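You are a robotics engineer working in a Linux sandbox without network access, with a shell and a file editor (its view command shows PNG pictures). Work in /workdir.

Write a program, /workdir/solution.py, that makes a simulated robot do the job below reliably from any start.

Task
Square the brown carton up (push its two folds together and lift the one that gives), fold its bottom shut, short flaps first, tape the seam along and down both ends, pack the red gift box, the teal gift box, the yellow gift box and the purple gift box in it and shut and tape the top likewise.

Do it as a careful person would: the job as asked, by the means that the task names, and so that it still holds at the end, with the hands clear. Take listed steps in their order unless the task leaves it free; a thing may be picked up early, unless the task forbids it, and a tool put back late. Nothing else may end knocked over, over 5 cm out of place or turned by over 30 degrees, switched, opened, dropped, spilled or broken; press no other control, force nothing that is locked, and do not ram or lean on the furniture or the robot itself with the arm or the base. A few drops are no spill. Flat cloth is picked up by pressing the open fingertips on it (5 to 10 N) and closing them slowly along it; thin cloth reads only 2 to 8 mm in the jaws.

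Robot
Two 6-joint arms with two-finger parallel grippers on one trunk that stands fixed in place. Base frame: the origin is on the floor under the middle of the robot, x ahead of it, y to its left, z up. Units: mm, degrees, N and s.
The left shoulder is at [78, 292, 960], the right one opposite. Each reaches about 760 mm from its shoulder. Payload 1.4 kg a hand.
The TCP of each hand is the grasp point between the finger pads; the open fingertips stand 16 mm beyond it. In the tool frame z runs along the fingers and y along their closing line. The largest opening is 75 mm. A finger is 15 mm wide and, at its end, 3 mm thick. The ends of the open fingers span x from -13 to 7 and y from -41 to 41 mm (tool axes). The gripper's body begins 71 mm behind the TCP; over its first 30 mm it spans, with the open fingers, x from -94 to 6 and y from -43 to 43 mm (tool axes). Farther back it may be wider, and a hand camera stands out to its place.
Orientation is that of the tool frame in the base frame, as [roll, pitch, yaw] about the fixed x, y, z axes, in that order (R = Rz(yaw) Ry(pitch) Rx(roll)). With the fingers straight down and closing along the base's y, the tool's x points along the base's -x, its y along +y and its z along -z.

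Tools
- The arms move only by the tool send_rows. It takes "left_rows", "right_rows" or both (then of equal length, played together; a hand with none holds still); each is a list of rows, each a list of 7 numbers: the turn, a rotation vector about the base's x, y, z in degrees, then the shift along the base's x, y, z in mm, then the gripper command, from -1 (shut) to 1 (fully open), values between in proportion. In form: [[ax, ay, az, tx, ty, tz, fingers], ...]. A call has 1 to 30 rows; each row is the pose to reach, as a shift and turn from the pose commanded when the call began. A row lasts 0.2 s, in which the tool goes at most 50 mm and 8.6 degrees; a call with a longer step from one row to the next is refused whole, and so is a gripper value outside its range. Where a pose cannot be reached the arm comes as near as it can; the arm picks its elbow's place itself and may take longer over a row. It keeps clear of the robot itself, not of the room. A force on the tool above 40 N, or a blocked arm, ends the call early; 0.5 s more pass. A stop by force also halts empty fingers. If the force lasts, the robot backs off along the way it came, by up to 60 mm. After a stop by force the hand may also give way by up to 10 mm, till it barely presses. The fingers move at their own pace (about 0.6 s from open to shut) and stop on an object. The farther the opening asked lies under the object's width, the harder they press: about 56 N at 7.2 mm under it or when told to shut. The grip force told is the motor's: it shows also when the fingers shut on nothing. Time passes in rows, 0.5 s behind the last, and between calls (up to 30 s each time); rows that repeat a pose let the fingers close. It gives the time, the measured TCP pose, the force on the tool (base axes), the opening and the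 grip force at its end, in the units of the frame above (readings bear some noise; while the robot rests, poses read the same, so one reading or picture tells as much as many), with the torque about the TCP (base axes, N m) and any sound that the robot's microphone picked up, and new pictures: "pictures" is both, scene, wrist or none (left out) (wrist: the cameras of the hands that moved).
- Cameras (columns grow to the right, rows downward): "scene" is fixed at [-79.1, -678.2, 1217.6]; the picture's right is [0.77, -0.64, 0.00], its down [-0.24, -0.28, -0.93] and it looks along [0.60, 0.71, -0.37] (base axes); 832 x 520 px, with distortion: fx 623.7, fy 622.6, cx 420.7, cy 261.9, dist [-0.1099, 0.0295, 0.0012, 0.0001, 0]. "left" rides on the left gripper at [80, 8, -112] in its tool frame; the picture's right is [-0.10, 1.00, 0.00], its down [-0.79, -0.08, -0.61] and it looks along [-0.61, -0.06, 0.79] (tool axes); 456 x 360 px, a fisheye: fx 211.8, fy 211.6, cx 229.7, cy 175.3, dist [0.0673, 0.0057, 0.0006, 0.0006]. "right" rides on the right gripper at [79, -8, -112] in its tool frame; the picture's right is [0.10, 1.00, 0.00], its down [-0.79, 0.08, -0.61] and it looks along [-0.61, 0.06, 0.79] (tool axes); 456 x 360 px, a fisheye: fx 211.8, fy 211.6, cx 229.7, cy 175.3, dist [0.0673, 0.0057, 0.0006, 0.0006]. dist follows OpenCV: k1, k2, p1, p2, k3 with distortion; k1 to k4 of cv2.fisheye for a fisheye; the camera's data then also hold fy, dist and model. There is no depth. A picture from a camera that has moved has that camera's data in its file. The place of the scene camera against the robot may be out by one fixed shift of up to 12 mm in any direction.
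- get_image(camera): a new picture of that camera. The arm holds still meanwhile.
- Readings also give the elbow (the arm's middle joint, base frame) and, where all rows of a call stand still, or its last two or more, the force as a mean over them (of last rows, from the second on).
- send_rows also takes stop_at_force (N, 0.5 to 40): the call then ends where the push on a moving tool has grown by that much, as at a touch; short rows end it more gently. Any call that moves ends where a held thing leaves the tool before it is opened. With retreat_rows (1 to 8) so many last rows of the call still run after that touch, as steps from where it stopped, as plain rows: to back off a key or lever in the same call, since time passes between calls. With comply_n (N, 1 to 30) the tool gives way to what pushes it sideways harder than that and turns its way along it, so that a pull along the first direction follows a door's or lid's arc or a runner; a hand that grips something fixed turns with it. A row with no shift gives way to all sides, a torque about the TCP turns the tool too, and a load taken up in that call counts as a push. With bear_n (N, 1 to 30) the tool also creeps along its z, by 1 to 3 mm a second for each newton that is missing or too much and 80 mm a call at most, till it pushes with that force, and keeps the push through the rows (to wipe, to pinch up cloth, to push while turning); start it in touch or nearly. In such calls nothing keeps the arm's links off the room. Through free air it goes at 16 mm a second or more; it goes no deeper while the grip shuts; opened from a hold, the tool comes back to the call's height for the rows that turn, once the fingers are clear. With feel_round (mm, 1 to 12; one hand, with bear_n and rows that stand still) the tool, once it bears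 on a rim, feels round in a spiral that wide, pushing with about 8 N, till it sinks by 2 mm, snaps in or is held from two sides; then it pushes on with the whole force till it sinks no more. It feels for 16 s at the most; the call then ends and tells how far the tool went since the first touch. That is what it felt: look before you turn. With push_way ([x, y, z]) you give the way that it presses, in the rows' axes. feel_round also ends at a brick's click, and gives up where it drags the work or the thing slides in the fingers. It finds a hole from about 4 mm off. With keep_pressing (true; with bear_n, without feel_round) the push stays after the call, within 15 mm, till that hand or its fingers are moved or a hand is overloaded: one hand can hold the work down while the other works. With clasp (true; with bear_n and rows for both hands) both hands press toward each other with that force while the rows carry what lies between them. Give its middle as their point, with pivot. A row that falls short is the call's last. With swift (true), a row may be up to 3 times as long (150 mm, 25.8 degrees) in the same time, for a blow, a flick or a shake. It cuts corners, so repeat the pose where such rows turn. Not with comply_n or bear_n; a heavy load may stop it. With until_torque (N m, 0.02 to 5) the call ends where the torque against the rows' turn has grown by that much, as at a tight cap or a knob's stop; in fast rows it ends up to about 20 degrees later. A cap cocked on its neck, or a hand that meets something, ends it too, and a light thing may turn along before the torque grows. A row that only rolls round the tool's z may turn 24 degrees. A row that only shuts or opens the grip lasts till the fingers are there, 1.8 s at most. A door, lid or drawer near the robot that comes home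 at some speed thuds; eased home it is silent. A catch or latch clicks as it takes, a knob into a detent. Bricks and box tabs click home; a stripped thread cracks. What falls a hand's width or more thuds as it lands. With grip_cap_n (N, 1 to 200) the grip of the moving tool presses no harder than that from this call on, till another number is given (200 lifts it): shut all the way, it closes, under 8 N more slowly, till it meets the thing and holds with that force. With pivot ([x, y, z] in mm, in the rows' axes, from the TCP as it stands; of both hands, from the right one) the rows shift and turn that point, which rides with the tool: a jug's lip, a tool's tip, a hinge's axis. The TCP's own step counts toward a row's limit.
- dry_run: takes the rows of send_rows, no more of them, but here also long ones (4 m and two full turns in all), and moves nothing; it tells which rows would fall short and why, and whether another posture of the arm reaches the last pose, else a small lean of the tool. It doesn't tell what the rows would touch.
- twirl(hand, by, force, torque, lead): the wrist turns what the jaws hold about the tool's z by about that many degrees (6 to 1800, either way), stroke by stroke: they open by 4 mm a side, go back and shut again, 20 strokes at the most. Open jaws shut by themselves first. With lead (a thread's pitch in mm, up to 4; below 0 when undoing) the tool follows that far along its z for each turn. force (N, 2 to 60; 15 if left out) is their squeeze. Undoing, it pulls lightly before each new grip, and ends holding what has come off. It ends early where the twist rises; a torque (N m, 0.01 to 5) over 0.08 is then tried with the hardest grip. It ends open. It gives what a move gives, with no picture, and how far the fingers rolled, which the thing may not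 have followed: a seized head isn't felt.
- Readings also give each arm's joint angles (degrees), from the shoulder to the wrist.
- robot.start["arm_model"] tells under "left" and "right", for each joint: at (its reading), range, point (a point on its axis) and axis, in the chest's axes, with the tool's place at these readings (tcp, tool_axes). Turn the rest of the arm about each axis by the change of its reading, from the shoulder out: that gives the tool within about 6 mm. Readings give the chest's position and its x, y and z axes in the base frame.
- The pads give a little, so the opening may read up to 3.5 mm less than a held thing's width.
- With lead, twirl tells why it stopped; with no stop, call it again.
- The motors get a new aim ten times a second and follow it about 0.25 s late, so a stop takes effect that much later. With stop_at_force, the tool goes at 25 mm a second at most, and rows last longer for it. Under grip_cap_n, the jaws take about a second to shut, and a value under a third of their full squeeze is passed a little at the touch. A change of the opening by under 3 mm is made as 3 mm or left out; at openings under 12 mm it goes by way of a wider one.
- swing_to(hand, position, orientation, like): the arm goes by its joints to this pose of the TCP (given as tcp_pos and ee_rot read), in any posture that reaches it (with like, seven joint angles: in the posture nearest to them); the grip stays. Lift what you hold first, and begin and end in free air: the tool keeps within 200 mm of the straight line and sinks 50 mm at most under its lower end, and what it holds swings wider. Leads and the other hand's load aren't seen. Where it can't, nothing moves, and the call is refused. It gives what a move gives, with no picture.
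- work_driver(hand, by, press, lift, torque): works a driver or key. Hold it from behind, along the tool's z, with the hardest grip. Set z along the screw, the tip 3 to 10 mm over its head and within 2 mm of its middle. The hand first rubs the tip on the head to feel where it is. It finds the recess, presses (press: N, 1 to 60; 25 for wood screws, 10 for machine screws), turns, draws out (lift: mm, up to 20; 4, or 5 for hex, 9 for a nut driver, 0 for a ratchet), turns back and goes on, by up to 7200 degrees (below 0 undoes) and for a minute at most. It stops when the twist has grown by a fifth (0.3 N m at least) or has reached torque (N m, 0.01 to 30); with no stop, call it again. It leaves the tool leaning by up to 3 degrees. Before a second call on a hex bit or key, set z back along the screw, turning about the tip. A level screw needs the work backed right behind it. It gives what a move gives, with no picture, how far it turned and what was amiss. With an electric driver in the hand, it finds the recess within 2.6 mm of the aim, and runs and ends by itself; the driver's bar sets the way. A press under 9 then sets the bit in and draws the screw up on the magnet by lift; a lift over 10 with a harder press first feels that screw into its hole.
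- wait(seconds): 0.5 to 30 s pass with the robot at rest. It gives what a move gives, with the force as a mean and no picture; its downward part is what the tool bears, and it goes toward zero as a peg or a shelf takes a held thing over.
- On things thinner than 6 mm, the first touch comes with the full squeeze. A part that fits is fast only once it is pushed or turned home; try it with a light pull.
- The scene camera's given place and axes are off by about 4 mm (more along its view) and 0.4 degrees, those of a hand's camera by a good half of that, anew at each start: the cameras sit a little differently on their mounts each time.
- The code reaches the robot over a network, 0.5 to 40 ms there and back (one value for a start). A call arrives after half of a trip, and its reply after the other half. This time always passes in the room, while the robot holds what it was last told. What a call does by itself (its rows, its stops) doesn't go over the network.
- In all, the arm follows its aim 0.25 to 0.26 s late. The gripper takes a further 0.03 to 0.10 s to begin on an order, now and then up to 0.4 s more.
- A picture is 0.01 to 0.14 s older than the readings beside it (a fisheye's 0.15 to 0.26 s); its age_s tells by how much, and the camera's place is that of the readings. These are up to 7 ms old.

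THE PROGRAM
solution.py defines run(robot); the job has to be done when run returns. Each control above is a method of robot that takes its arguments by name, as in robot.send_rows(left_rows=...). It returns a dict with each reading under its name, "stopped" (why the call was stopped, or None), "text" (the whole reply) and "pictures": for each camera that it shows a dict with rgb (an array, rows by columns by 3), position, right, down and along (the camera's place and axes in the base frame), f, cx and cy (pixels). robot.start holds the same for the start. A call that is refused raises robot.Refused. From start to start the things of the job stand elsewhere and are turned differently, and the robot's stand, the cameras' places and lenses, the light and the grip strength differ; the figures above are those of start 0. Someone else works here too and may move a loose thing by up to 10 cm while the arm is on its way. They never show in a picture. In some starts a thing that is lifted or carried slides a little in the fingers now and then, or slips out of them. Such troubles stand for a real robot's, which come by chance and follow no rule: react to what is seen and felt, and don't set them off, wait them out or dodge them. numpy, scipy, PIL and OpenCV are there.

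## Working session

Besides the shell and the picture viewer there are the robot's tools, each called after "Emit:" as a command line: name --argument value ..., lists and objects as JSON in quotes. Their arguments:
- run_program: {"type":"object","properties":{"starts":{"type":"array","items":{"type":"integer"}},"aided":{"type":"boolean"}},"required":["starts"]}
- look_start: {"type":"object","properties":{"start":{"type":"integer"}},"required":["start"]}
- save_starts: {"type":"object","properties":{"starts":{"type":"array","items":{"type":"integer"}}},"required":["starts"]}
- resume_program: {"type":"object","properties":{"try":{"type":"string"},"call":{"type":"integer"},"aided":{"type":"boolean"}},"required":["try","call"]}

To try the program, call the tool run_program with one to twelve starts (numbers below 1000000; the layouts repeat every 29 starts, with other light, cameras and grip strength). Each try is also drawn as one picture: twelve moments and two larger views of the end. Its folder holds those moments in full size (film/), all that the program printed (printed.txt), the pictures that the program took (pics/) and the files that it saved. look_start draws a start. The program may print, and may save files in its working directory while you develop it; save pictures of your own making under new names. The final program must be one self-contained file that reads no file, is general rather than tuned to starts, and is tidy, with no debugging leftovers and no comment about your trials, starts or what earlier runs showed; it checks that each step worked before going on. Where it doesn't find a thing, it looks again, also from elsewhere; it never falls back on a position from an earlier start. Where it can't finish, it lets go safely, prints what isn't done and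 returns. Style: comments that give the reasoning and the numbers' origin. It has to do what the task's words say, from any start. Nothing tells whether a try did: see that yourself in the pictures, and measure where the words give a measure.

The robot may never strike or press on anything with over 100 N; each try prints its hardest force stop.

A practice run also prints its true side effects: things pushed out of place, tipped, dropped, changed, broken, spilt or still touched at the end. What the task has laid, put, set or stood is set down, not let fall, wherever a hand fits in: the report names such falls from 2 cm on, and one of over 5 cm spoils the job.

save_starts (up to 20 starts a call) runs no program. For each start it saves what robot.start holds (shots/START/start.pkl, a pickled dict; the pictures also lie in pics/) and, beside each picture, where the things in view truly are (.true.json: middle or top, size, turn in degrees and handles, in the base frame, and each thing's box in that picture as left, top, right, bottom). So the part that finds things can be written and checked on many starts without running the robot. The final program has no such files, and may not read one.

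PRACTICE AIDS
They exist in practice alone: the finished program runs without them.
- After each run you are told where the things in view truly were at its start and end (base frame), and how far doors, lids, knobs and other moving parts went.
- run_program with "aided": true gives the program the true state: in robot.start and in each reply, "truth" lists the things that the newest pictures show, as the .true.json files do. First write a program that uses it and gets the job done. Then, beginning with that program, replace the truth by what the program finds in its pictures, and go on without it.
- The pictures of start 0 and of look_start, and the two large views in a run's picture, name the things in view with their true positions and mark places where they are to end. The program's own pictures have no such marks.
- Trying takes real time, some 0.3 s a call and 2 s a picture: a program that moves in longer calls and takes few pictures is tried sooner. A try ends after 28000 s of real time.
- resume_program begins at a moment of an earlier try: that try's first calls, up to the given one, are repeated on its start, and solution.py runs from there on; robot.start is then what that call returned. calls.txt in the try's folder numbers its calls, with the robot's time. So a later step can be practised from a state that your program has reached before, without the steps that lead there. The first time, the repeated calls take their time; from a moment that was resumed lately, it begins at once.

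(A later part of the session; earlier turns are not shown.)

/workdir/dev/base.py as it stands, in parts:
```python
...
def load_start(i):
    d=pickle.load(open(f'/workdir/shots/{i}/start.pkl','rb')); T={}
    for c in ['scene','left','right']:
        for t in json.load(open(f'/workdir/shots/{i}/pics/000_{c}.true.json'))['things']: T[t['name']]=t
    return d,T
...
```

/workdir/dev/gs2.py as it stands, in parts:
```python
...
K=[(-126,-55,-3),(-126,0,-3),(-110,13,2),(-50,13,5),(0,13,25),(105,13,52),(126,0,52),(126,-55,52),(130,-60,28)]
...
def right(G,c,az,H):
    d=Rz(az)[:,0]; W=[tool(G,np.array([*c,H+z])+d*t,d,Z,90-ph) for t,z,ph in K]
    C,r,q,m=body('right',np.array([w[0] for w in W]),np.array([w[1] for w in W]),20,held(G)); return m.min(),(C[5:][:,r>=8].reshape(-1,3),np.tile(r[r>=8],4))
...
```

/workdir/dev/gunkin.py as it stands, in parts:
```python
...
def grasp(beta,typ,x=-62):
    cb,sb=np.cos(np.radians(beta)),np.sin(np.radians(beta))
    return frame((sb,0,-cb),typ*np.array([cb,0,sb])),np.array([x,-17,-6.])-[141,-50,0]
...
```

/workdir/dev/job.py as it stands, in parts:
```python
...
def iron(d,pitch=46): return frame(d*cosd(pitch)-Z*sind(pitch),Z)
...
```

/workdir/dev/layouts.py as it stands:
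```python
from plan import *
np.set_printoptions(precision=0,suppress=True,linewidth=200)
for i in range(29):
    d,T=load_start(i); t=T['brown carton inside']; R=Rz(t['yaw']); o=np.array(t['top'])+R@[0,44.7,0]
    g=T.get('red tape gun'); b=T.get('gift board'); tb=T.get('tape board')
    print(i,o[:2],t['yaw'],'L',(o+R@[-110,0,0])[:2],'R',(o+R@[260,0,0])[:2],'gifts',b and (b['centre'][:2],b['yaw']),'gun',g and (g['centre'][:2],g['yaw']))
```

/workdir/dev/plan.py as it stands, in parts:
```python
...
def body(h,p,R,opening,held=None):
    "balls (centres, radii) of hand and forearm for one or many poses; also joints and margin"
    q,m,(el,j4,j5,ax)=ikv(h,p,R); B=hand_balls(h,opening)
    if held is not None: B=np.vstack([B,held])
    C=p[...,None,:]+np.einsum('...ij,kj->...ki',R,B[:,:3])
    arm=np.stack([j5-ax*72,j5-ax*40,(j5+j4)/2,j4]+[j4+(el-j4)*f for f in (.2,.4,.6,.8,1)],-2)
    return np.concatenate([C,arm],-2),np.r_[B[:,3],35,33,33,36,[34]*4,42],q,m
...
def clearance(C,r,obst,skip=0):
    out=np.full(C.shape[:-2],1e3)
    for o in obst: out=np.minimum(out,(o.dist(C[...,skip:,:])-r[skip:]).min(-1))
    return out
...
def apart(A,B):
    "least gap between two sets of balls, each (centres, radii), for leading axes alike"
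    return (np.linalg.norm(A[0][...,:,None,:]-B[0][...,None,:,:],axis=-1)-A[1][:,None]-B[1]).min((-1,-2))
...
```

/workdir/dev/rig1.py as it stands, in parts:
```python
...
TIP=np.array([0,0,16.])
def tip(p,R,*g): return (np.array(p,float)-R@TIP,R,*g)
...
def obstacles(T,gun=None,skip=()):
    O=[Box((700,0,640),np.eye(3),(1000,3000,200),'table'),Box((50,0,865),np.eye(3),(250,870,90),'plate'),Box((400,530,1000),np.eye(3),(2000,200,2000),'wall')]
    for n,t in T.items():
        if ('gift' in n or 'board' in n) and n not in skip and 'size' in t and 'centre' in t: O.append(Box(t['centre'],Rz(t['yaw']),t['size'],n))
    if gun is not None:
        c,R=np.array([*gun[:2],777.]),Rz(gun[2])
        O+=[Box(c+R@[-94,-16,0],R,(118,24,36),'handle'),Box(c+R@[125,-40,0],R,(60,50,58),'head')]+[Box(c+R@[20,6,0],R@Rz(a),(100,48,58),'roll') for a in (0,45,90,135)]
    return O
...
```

```bash
cd /workdir; cat dev/gunkin.py dev/gs2.py dev/fake.py dev/calfit.py dev/crop.py dev/mont.py dev/s.sh; python3 dev/layouts.py; ls runs | tail -15
```

```text
from rig1 import *
def grasp(beta,typ,x=-62):
    cb,sb=np.cos(np.radians(beta)),np.sin(np.radians(beta))
    return frame((sb,0,-cb),typ*np.array([cb,0,sb])),np.array([x,-17,-6.])-[141,-50,0]
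def tool(G,P,d,n,al):
    Rt,pt=G; c,s=np.cos(np.radians(al)),np.sin(np.radians(al)); X=-(d*c+n*s); Y=n*c-d*s; Rg=np.array([X,Y,np.cross(X,Y)]).T
    return P+Rg@pt,Rg@Rt
from gunkin import *
O=obstacles({})
K=[(-126,-55,-3),(-126,0,-3),(-110,13,2),(-50,13,5),(0,13,25),(105,13,52),(126,0,52),(126,-55,52),(130,-60,28)]
GUN=np.array([(x,-17,0,20) for x in (-140,-110,-80,-50)]+[(36.5+28*cosd(a),7.5+28*sind(a),0,36) for a in range(0,360,60)]+[(135,-42,z,20) for z in (-15,15)],float)
def held(G): return np.c_[(GUN[:,:3]-[141,-50,0]-G[1])@G[0],GUN[:,3]]
def right(G,c,az,H):
    d=Rz(az)[:,0]; W=[tool(G,np.array([*c,H+z])+d*t,d,Z,90-ph) for t,z,ph in K]
    C,r,q,m=body('right',np.array([w[0] for w in W]),np.array([w[1] for w in W]),20,held(G)); return m.min(),(C[5:][:,r>=8].reshape(-1,3),np.tile(r[r>=8],4))
def left(c,az,H,other):
    d=Rz(az)[:,0]; N=np.cross(d,Z); best=(-99,); G0=GRID[(GRID[:,2,2]<-.55)][::5]
    for t in (40,-20,-80):
      for n in (-45,45):
        p=np.array([*c,H])+d*t+N*n; m=ikv('left',p-G0@TIP,G0)[1]; G=G0[m>8]
        if not len(G): continue
        G=G[::max(1,len(G)//60)]; C,r,_,_=body('left',p-G@TIP,G,0); k=r>=11; cl=np.minimum(apart((C[:,k],r[k]),other),(C[:,k,2]-r[k]-H).min(1)*3); i=cl.argmax()
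        if cl[i]>best[0]: best=(cl[i],t,n,G[i])
    return best
if __name__=='__main__':
  for beta in (12,28):
    G=grasp(beta,1,-47); print('beta',beta)
    for cy in (-70,-150,-220):
      for cx in (450,520,590):
        row=[]
        for az in range(80,171,15):
            a=[right(G,(cx,cy),az,H) for H in (921,845)]; m=min(x[0] for x in a)
            row.append(f'{az}:{m:.0f}'+('['+','.join(f'{left((cx,cy),az,H,x[1])[0]:.0f}' for H,x in zip((921,845),a))+']' if m>2 else ''))
        print('  ',cx,cy,*row)
"kinematic stand-in for the robot: checks reach of an experiment script without the simulator"
import sys,importlib.util,os; sys.path.insert(0,'/workdir/dev')
from rig1 import *
import rig0,rig1
rig0.Rig.keep=lambda s:None; rig0.Rig.dump=lambda s:None; rig1._out=sys.stdout
class F:
    def __init__(s):
        s.start=dict(load_start(20)[0]); s.p={h:(np.array(s.start[h+'_tcp_pos']),rpy(s.start[h+'_ee_rot'])) for h in SIDE}; s.r=dict(s.start)
    def send_rows(s,left_rows=None,right_rows=None,**k):
        r=dict(s.r); r['stopped']=None; r['text']=''
        for h,rows in (('left',left_rows),('right',right_rows)):
            if rows:
                for w in rows:
                    p,R=s.p[h][0]+w[3:6],ex(w[:3])@s.p[h][1]; q,m=ik(h,p,R)
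                    if m<0: print('ROW OUT',h,p,q)
                s.p[h]=(p,R); r[h+'_tcp_pos']=list(p); r[h+'_ee_rot']=list(Rot.from_matrix(R).as_euler('xyz',degrees=True)); r[h+'_joint angles']=[q[0],q[1],0,*q[2:]]; r[h+'_opening']=(w[6]+1)*37.5
        s.r=r; return r
    def wait(s,seconds): return s.r
    def get_image(s,camera): return {'pictures':s.start['pictures'],'truth':[]}
sp=importlib.util.spec_from_file_location('sol','/workdir/solution.py'); m=importlib.util.module_from_spec(sp); sp.loader.exec_module(m); os.chdir('/tmp'); m.run(F())
from kin import *
from scipy.optimize import least_squares
from scipy.ndimage import map_coordinates, gaussian_filter
np.set_printoptions(precision=2,suppress=True,linewidth=200)
# outline of the flat blank in the 'inside' frame (u,v,z), counter-clockwise
def zt(u): return 752.7 if u>40 else 747.3+(u+110)*5.3/150
OUT=[((-107,-82.2,743.5),(40,-82.2,743.5)),((46,-82.2,752.7),(257,-82.2,752.7)),((257,-82,750),(257,-7,750)),((260,-5,750),(260,95,750)),((257,97,750),(257,171,750)),
     ((257,171.8,752.7),(43,171.8,752.7)),((37,167.6,752.5),(-107,167.6,747.5)),((-107,167,746),(-107,93,746)),((-110,90,745),(-110,0,745)),((-107,-5,746),(-107,-80,746))]
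def samples(edges,step=8):
    P=[];D=[]
    for a,b in edges:
        a=np.array(a,float);b=np.array(b,float);L=np.linalg.norm(b-a);n=int(L/step)
        for f in (np.arange(n)+.5)/n: P.append(a+(b-a)*f);D.append((b-a)/L)
    return np.array(P),np.array(D)
def feat(rgb):
    f=cv2.GaussianBlur(rgb.astype(np.float32),(0,0),.7)
    return f[...,0]-f[...,2], f.sum(2)/3
def fit(c,P,D,R,p,verbose=False):
    F,V=feat(c['rgb']); Wn=np.cross(D,[0,0,1.])
    # coarse rotation search
    G=cv2.GaussianBlur(np.clip(F/(V+15),0,.6),(0,0),2); ok=cv2.GaussianBlur((V>55).astype(np.float32),(0,0),2)
    best=(-1e9,None)
    sm=lambda I,uv: map_coordinates(I,[uv[:,1],uv[:,0]],order=1,mode='constant')
    for a in np.arange(-8,8.1,1):
      for b in np.arange(-8,8.1,1):
        for g in (-4,-2,0,2,4):
            R2=R@ex([a,b,g]); ui=project(c,P-Wn*6,R2,p); uo=project(c,P+Wn*6,R2,p)
            sc=((sm(G,ui)-sm(G,uo))*sm(ok,uo)*sm(ok,ui)).sum()
            if sc>best[0]: best=(sc,R2)
    R=best[1]
    for w in (8,5,3,3):
        uv=project(c,P,R,p); t=project(c,P+D,R,p)-uv; t/=np.linalg.norm(t,axis=1)[:,None]; n=np.c_[t[:,1],-t[:,0]]
        n*=np.sign(((project(c,P+Wn,R,p)-uv)*n).sum(1))[:,None]
        k=np.arange(-w-3,w+3.1,.25); Q=uv[:,None]+n[:,None]*k[None,:,None]
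        f=map_coordinates(F,[Q[...,1],Q[...,0]],order=1); v=map_coordinates(V,[Q[...,1],Q[...,0]],order=1)
        gr=f[:,8:-16]-f[:,16:-8]; j=gr.argmax(1); i=np.arange(len(j))
        good=(gr[i,j]>15)&(j>0)&(j<gr.shape[1]-1)&(v[i,j]>60)&(v[i,j+24]>50)
        m=uv+n*k[j+12][:,None]
        res=lambda x:((project(c,P[good],R@ex(x[:3]),p+x[3:]*5)-m[good])*n[good]).sum(1)
        r=least_squares(lambda x:np.r_[res(x),x[3:]*.02],np.zeros(6),loss='cauchy',f_scale=.5)
        e=res(r.x); R=R@ex(r.x[:3]); p=p+r.x[3:]*5
    return R,p,(P[good],m[good],n[good],e)
if __name__=='__main__':
    import sys
    log=pickle.load(open(sys.argv[1]+'/log.pkl','rb'))
    t=[t for t in log[0]['truth'] if t['name']=='brown carton inside'][0]
    T={t['name']:np.array(t.get('pivot',t.get('centre',t.get('top')))) for r in log for t in r.get('truth',[])}
    d=T['brown carton back bottom flap']-T['brown carton front bottom flap']+T['brown carton back wall']-T['brown carton left wall']+T['brown carton right bottom flap']-T['brown carton left bottom flap']
    yaw=np.degrees(np.arctan2(d[1],d[0])); print(yaw)
    P,D=samples(OUT); P=P@Rz(yaw).T+[*t['top'][:2],0]; D=D@Rz(yaw).T
    out=[];ims=[]
    for r in log[1:]:
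        for h,c in r['pictures'].items():
            R,p,obs=fit(c,P,D,camR(c),np.array(c['position']))
            Rt,pt=rpy(r[h+'_ee_rot']),np.array(r[h+'_tcp_pos']); dR=R@camR(c).T
            print(h,joints(r,h),'rot',rv(dR),'cam',p-c['position'],'tcp',p+dR@(pt-c['position'])-pt,len(obs[3]),np.median(abs(obs[3])).round(2))
            out.append((h,joints(r,h),{k:v for k,v in c.items() if k!='rgb'},obs,Rt,pt))
            im=c['rgb'].copy()
            for u in project(c,P,R,p): cv2.circle(im,tuple(np.round(u).astype(int)),1,(0,255,0),-1)
            ims.append(im)
    pickle.dump(out,open(sys.argv[1]+'/obs.pkl','wb'))
    save('z.png',np.vstack([np.hstack(ims[k:k+4]) for k in (0,8,20)]))
import sys,glob,cv2,numpy as np,os
# usage: crop.py RUN cam x0 x1 y0 y1 scale cols [from to]
run=sorted(glob.glob('/workdir/runs/*'))[-1] if sys.argv[1]=='L' else glob.glob(f'/workdir/runs/{int(sys.argv[1]):03d}_*')[0]
x0,x1,y0,y1=map(int,sys.argv[3:7]); k=float(sys.argv[7]); cols=int(sys.argv[8]); a,b=map(int,sys.argv[9:11]) if len(sys.argv)>9 else (1,9999); ims=[]
for f in sorted(glob.glob(f'{run}/pics/*_{sys.argv[2]}.png')):
    n=int(os.path.basename(f).split('_')[0])
    if a<=n<=b: im=cv2.resize(cv2.imread(f)[y0:y1,x0:x1],None,fx=k,fy=k,interpolation=cv2.INTER_CUBIC if k>1 else cv2.INTER_AREA); im=(255*(im/255.)**.85).astype(np.uint8); cv2.putText(im,str(n),(3,15),0,.5,(0,255,0),1); ims.append(im)
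print(len(ims))
while len(ims)%cols: ims.append(np.zeros_like(ims[0]))
cv2.imwrite('/workdir/dev/z.png',np.vstack([np.hstack(ims[k:k+cols]) for k in range(0,len(ims),cols)]))
import sys,glob,cv2,numpy as np,os
# usage: mont.py RUN cam(s)|film [from] [to] [cols] [width]
run=sorted(glob.glob('/workdir/runs/*'))[-1] if sys.argv[1]=='L' else glob.glob(f'/workdir/runs/{int(sys.argv[1]):03d}_*')[0]
cams=sys.argv[2].split(','); a=int(sys.argv[3]) if len(sys.argv)>3 else 0; b=int(sys.argv[4]) if len(sys.argv)>4 else 9999
cols=int(sys.argv[5]) if len(sys.argv)>5 else 4; W=int(sys.argv[6]) if len(sys.argv)>6 else 456
fs=sorted(glob.glob(run+'/film/*.png')) if cams==['film'] else [f for f in sorted(glob.glob(run+'/pics/*.png')) if os.path.basename(f)[:-4].split('_')[1] in cams]
fs=[f for f in fs if a<=int(os.path.basename(f).split('_')[0])<=b]
H=int(W*(.79 if 'scene' not in cams and cams!=['film'] else .66)); ims=[]
for f in fs:
    im=cv2.imread(f); k=min(W/im.shape[1],H/im.shape[0]); im=cv2.resize(im,None,fx=k,fy=k,interpolation=cv2.INTER_AREA if k<1 else cv2.INTER_CUBIC)[:H,:W]
    if os.environ.get('GAMMA'): im=(255*(im/255.)**float(os.environ['GAMMA'])).astype(np.uint8)
    o=np.zeros((H,W,3),np.uint8); o[:im.shape[0],:im.shape[1]]=im; cv2.putText(o,os.path.basename(f)[:-4],(3,15),0,.5,(0,255,0),1); ims.append(o)
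while len(ims)%cols: ims.append(np.zeros_like(ims[0]))
cv2.imwrite('/workdir/dev/z.png',np.vstack([np.hstack(ims[k:k+cols]) for k in range(0,len(ims),cols)])); print(run,len(fs))
cat $(ls -d /workdir/runs/* | tail -1)/say.txt | sed -E 's/ ?[A-Z]{3}=-?0\.[0-9]//g; s/ ?(BW|LW)=[0-9.]+//g' | uniq
0 [458. -33.] -75.0 L [430.  73.] R [ 525. -285.] gifts ([463.0, 244.0], 100.0) gun None
1 [ 517. -143.] -78.0 L [494. -35.] R [ 571. -397.] gifts ([441.0, 140.0], 91.0) gun None
2 [ 497. -145.] -74.0 L [467. -39.] R [ 569. -395.] gifts ([479.0, 135.0], 98.0) gun None
3 [ 475. -135.] -106.0 L [505. -30.] R [ 403. -385.] gifts None gun None
4 [ 533. -133.] -92.0 L [537. -23.] R [ 524. -392.] gifts ([570.0, 115.0], 99.0) gun None
5 [ 467. -108.] -94.0 L [474.   2.] R [ 448. -367.] gifts ([444.0, 154.0], -159.0) gun None
6 [490. -94.] -101.0 L [511.  14.] R [ 440. -349.] gifts ([466.0, 196.0], 160.0) gun None
7 [ 429. -137.] -68.0 L [388. -35.] R [ 527. -378.] gifts ([484.0, 120.0], -85.0) gun None
8 [ 484. -125.] -108.0 L [518. -20.] R [ 403. -372.] gifts None gun None
9 [ 506. -203.] -90.0 L [506. -93.] R [ 506. -463.] gifts ([490.0, 176.0], 165.0) gun None
10 [ 502. -110.] -85.0 L [492.  -1.] R [ 524. -369.] gifts ([520.0, 120.0], -90.0) gun None
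11 [ 530. -138.] -100.0 L [549. -29.] R [ 485. -394.] gifts ([537.0, 110.0], 7.0) gun None
12 [ 403. -191.] -79.0 L [382. -83.] R [ 452. -447.] gifts ([430.0, 52.0], 0.0) gun None
13 [ 520. -165.] -90.0 L [520. -55.] R [ 520. -425.] gifts ([521.0, 99.0], 105.0) gun None
14 [ 515. -168.] -94.0 L [522. -58.] R [ 496. -427.] gifts ([539.0, 137.0], -88.0) gun None
15 [ 494. -191.] -90.0 L [494. -81.] R [ 494. -451.] gifts ([527.0, 75.0], -90.0) gun None
16 [436. -85.] -77.0 L [411.  22.] R [ 494. -338.] gifts ([503.0, 158.0], -4.0) gun None
17 [ 497. -142.] -91.0 L [499. -32.] R [ 492. -402.] gifts ([518.0, 91.0], -4.0) gun None
18 [512. -90.] -83.0 L [499.  20.] R [ 544. -348.] gifts ([594.0, 189.0], -103.0) gun None
19 [444. -87.] -79.0 L [423.  21.] R [ 493. -343.] gifts ([489.0, 195.0], 102.0) gun None
20 [ 402. -151.] -84.0 L [391. -42.] R [ 430. -410.] gifts ([439.0, 123.0], 86.0) gun None
21 [ 460. -104.] -11.0 L [352. -83.] R [ 715. -154.] gifts ([463.0, 163.0], 70.0) gun None
22 [ 509. -125.] -106.0 L [539. -20.] R [ 437. -375.] gifts ([482.0, 161.0], 162.0) gun None
23 [ 481. -176.] -78.0 L [458. -68.] R [ 535. -430.] gifts ([448.0, 104.0], 172.0) gun None
24 [ 464. -165.] -86.0 L [456. -55.] R [ 482. -424.] gifts ([489.0, 92.0], 16.0) gun None
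25 [ 556. -129.] -114.0 L [601. -29.] R [ 450. -367.] gifts ([505.0, 180.0], -4.0) gun None
26 [472. -68.] -69.0 L [432.  35.] R [ 565. -311.] gifts ([475.0, 200.0], 9.0) gun None
27 [ 457. -163.] -61.0 L [404. -67.] R [ 583. -391.] gifts ([509.0, 129.0], 169.0) gun None
28 [ 463. -123.] -90.0 L [463. -13.] R [ 463. -383.] gifts ([407.0, 151.0], 175.0) gun None
040_start20
041_start20
042_start20
043_start20
044_start20
045_start20
046_start20
047_start20
048_start20
049_start20
050_start20
051_start20
052_start20
053_start20
054_start20
```

View /workdir/start0/pics/000_scene.png

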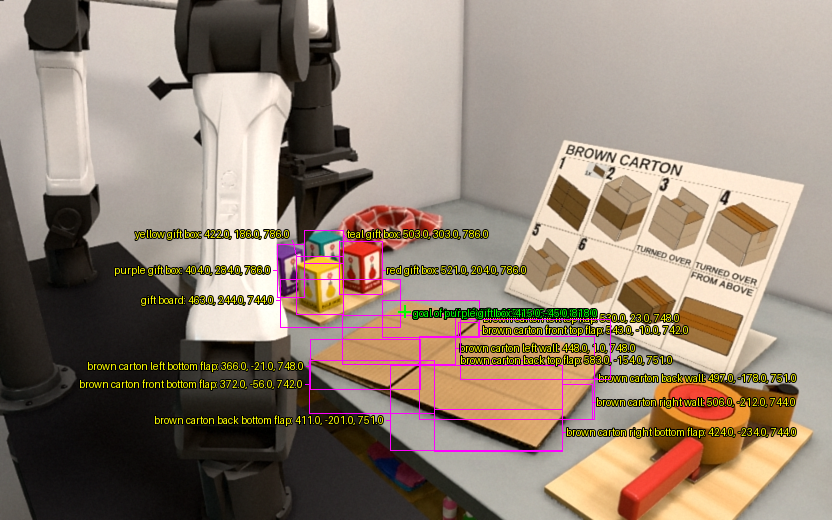

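```bash
cd /workdir; cat dev/ov.py; python3 - <<'E'
import sys; sys.path.insert(0,'dev')
from base import *
names={}
for i in range(29):
    d,T=load_start(i)
    for n in T: names[n]=names.get(n,0)+1
print(names)
d,T=load_start(20)
for n in T:
    if 'carton' not in n or 'leaf' in n: print(T[n])
E
```

```text
from base import *
ims=[]
for i in range(29):
    d,T=load_start(i); c=d['pictures']['scene']
    P=np.stack(np.broadcast_arrays(np.arange(900,200,-4.)[:,None],np.arange(400,-760,-4.)[None,:],0),-1).astype(float)
    P[...,2]=755; X=(P-c['position'])@camR(c); uv=project(c,P).astype(np.float32); uv[(X[...,2]<=0)|(np.hypot(X[...,0],X[...,1])>X[...,2]*1.1)]=-9
    im=cv2.remap(c['rgb'],uv[...,0],uv[...,1],cv2.INTER_AREA); cv2.putText(im,str(i),(3,15),0,.5,(0,255,0),2)
    for x in (400,600): cv2.line(im,(0,(900-x)//4),(8,(900-x)//4),(255,255,0),1)
    for y in (0,-200,-400,-600): cv2.line(im,((400-y)//4,165),((400-y)//4,175),(255,255,0),1)
    ims.append(im)
ims.append(ims[0]*0); save('z.png',np.vstack([np.hstack(ims[k:k+5]) for k in range(0,30,5)]))
{'red gift box': 29, 'brown carton inside': 29, 'teal gift box': 29, 'yellow gift box': 29, 'purple gift box': 29, 'brown carton left bottom flap': 29, 'brown carton front bottom flap': 29, 'brown carton left wall': 29, 'gift board': 27, 'brown carton back bottom flap': 29, 'brown carton left top flap': 28, 'brown carton right bottom flap': 27, 'brown carton front top flap': 24, 'brown carton back wall': 29, 'brown carton right wall': 23, 'brown carton back top flap': 19, 'brown carton right top flap': 3, 'brown carton': 9}
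{'name': 'red gift box', 'centre': [485.0, 70.0, 786.0], 'size': [54.0, 54.0, 76.0], 'yaw': 89.0, 'tilt': 0, 'foot_top_z': [748.0, 824.0], 'box': [311, 184, 346, 220]}
{'name': 'teal gift box', 'centre': [492.0, 170.0, 786.0], 'size': [54.0, 54.0, 76.0], 'yaw': 82.0, 'tilt': 0, 'foot_top_z': [748.0, 824.0], 'box': [339, 193, 381, 239]}
{'name': 'yellow gift box', 'centre': [385.0, 77.0, 786.0], 'size': [54.0, 54.0, 76.0], 'yaw': 84.0, 'tilt': 0, 'foot_top_z': [748.0, 824.0], 'box': [324, 145, 375, 198]}
{'name': 'purple gift box', 'centre': [393.0, 177.0, 786.0], 'size': [54.0, 54.0, 76.0], 'yaw': 91.0, 'tilt': 0, 'foot_top_z': [748.0, 824.0], 'box': [366, 159, 408, 206]}
{'name': 'gift board', 'centre': [439.0, 123.0, 744.0], 'size': [200.0, 200.0, 8.0], 'yaw': 86.0, 'tilt': 0, 'foot_top_z': [740.0, 748.0], 'box': [302, 128, 401, 206]}
```

```bash
cd /workdir; OMP_NUM_THREADS=1 python3 dev/ov.py
```

```text
(no output)
```

View /workdir/dev/z.png

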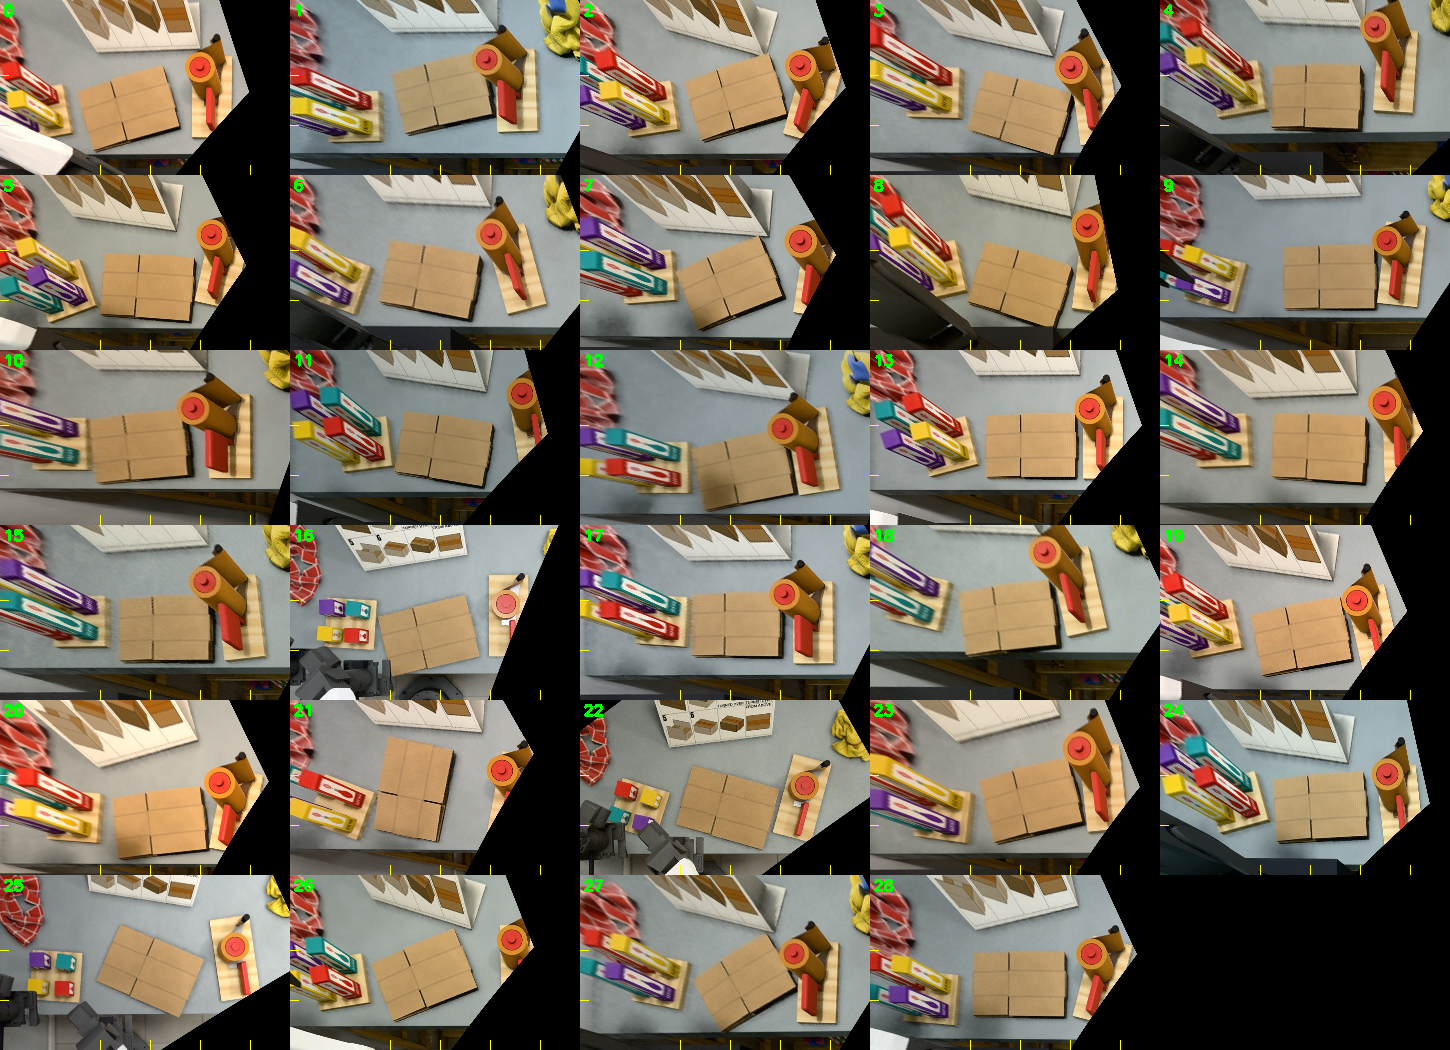

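```bash
cd /workdir/dev; cat > gs3.py <<'E'
from gs2 import *
def left(c,az,H,other):
    d=Rz(az)[:,0]; N=np.cross(d,Z); best=(-99,); G0=GRID[(GRID[:,2,2]<-.5)][::3]
    for t in (20,-40,-90):
      for n in (0,55):
        p=np.array([*c,H])+d*t+N*n; m=ikv('left',p-G0@TIP,G0)[1]; G=G0[m>10]
        if not len(G): continue
        G=G[::max(1,len(G)//60)]; C,r,_,_=body('left',p-G@TIP,G,0); k=r>=11; cl=np.minimum(apart((C[:,k],r[k]),other),(C[:,k,2]-r[k]-H).min(1)*4); i=cl.argmax()
        if cl[i]>best[0]: best=(cl[i],t,n,G[i])
    return best
for beta in (0,15):
    G=grasp(beta,1,-47); print('beta',beta)
    for cy in (-120,-170,-220):
      for cx in (440,480,520):
        row=[]
        for az in range(130,181,10):
            a=[right(G,(cx,cy),az,H) for H in (921,845)]; m=min(x[0] for x in a)
            row.append(f'{az}:{a[0][0]:.0f}/{a[1][0]:.0f}'+('['+','.join(f'{left((cx,cy),az,H,x[1])[0]:.0f}' for H,x in zip((921,845),a))+']' if m>0 else ''))
        print('  ',cx,cy,*row,flush=True)
E
OMP_NUM_THREADS=1 timeout 500 python3 gs3.py
```

```text
beta 0
   440 -120 130:27/5[14,28] 140:20/-3 150:9/-12 160:1/-27 170:-2/-116 180:-2/-49
   480 -120 130:27/7[-5,21] 140:23/-1 150:11/-10 160:3/-20 170:-0/-33 180:-8/-31
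   520 -120 130:28/9[-15,-10] 140:26/1[26,12] 150:15/-6 160:3/-14 170:-12/-18 180:-27/-16
   440 -170 130:21/-2 140:10/-11 150:1/-25 160:-2/-158 170:-2/-61 180:-101/-91
   480 -170 130:25/0[21,10] 140:13/-8 150:4/-19 160:-1/-40 170:-2/-65 180:-99/-92
   520 -170 130:26/3[-13,-7] 140:17/-5 150:8/-13 160:1/-21 170:-14/-23 180:-98/-91
   440 -220 130:12/-9 140:2/-22 150:-2/-117 160:-9/-70 170:-102/-92 180:-101/-93
   480 -220 130:16/-6 140:5/-16 150:-1/-38 160:-2/-119 170:-100/-93 180:-99/-92
   520 -220 130:20/-3 140:10/-11 150:3/-21 160:-3/-28 170:-99/-92 180:-100/-92
beta 15
   440 -120 130:38/33[14,28] 140:32/23[44,51] 150:20/11[63,73] 160:6/-2 170:-17/-11 180:-43/-26
   480 -120 130:43/34[-5,21] 140:28/26[26,32] 150:10/13[49,54] 160:-11/0 170:-34/-17 180:-61/-45
   520 -120 130:30/34[-15,-10] 140:12/26[26,12] 150:-7/10 160:-28/-11 170:-52/-36 180:-80/-64
   440 -170 130:34/23[16,21] 140:22/13[41,58] 150:12/0[53,62] 160:-3/-10 170:-28/-26 180:-54/-37
   480 -170 130:37/27[21,10] 140:23/16[24,38] 150:4/2[39,39] 160:-19/-8 170:-45/-27 180:-71/-55
   520 -170 130:26/29[-13,-7] 140:7/19[10,8] 150:-13/5 160:-35/-18 170:-61/-45 180:-89/-74
   440 -220 130:25/15[14,27] 140:14/3[26,38] 150:7/-9 160:-16/-23 170:-42/-25 180:-63/-51
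   480 -220 130:27/19[-5,1] 140:15/5[19,29] 150:-6/-6 160:-31/-13 170:-58/-41 180:-80/-65
   520 -220 130:19/23[-20,-19] 140:-0/10 150:-22/-4 160:-46/-30 170:-74/-58 180:-98/-83
```

```bash
cd /workdir/dev
cat > gs4.py <<'E'
from gs2 import *
K[5:]=[(105,13,50),(126,0,50),(126,-45,50),(130,-50,28)]
def left(c,az,H,other):
    d=Rz(az)[:,0]; N=np.cross(d,Z); best=(-99,0,0,np.eye(3)); G0=GRID[(GRID[:,2,2]<-.12)][::3]
    O=obstacles({})+[Box((*c,H-90),Rz(az),(227,157,180))]
    for t in (70,0,-70):
      for n in (-65,55):
        p=np.array([*c,H])+d*t+N*n; m=ikv('left',p-G0@TIP,G0)[1]; G=G0[m>12]
        if not len(G): continue
        G=G[::max(1,len(G)//150)]; C,r,_,_=body('left',p-G@TIP,G,0); k=r>=10; cl=np.minimum(apart((C[:,k],r[k]),other),clearance(C[:,k],r[k],O)*4); i=cl.argmax()
        if cl[i]>best[0]: best=(cl[i],t,n,G[i])
    return f'{best[0]:.0f}@{best[1]},{best[2]},p{-np.degrees(np.arcsin(best[3][2,2])):.0f}'
G=grasp(12,1,-47)
for cy in (-120,-190):
  for cx in (450,510):
    row=[]
    for az in (70,85,100,115,130):
        a=[right(G,(cx,cy),az,H) for H in (921,845)]; m=min(x[0] for x in a)
        row.append(f'{az}:{a[0][0]:.0f}/{a[1][0]:.0f}'+('['+' '.join(left((cx,cy),az,H,x[1]) for H,x in zip((921,845),a))+']' if m>0 else ''))
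    print('  ',cx,cy,*row,flush=True)
E
OMP_NUM_THREADS=1 timeout 550 python3 gs4.py
```

```text
   450 -120 70:-47/-35 85:-2/10 100:23/23[9@70,-65,p9 -6@0,-65,p13] 115:32/32[-11@70,55,p11 -3@70,55,p47] 130:42/32[44@70,55,p16 51@70,55,p11]
   510 -120 70:-54/-43 85:-13/-3 100:25/28[12@70,-65,p10 5@-70,-65,p10] 115:39/39[-13@-70,-65,p7 -17@70,55,p11] 130:40/33[30@70,55,p15 40@70,55,p14]
   450 -190 70:-11/1 85:17/17[63@-70,-65,p7 28@0,-65,p24] 100:26/26[24@-70,-65,p9 -6@-70,-65,p18] 115:36/34[12@70,55,p13 11@70,55,p19] 130:30/19[54@0,55,p19 59@0,55,p8]
   510 -190 70:-24/-13 85:15/22[56@-70,-65,p9 56@0,-65,p15] 100:32/32[29@-70,-65,p8 22@-70,-65,p10] 115:44/37[6@70,55,p9 2@70,55,p14] 130:33/27[50@70,55,p8 44@70,55,p13]
```

```bash
cd /workdir/dev
cat > t2.py <<'E'
from job import *
for c in ((440,-120),(440,-190),(490,-120),(490,-190),(540,-100)):
    row=[]
    for yaw in (-50,-55,-60,-70,-80):
        U=Rz(yaw)[:,0]; N=np.cross(Z,U); o=[]
        for n,sk in ((25,0),(-25,0),(25,-15),(-10,-15)):
            R=iron(Rz(sk)@-U,52); p=np.array([*c,837.])-50*U+N*n-R@TIP; q,m=ik('right',p,R); o.append(f'{m:.0f}')
        row.append(f'{yaw}:'+'/'.join(o))
    print(c,*row,q)
E
OMP_NUM_THREADS=1 python3 t2.py
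```

```text
(440, -120) -50:6/15/27/30 -55:12/20/33/36 -60:18/26/31/33 -70:30/37/18/19 -80:26/25/6/5 [ 13.13  29.34 115.16  21.84  54.19 112.56]
(440, -190) -50:4/11/21/24 -55:8/15/26/29 -60:13/20/31/34 -70:23/30/31/33 -80:34/39/18/19 [  1.86  29.33 114.64  30.69  52.32  98.68]
(490, -120) -50:-14/2/14/20 -55:-12/8/21/27 -60:-2/15/27/33 -70:13/28/20/21 -80:26/27/8/7 [ 11.53  37.98 100.11  29.38  53.83 110.64]
(490, -190) -50:-19/-2/9/14 -55:-16/4/15/20 -60:-4/10/21/26 -70:11/21/31/33 -80:24/33/19/20 [ 1.63 38.05 99.58 37.22 52.3  98.39]
(540, -100) -50:-35/-15/-11/3 -55:-30/-12/-5/10 -60:-24/-9/1/17 -70:-12/12/14/19 -80:0/25/6/6 [ 12.73  48.02  81.84  36.76  54.1  112.08]
```

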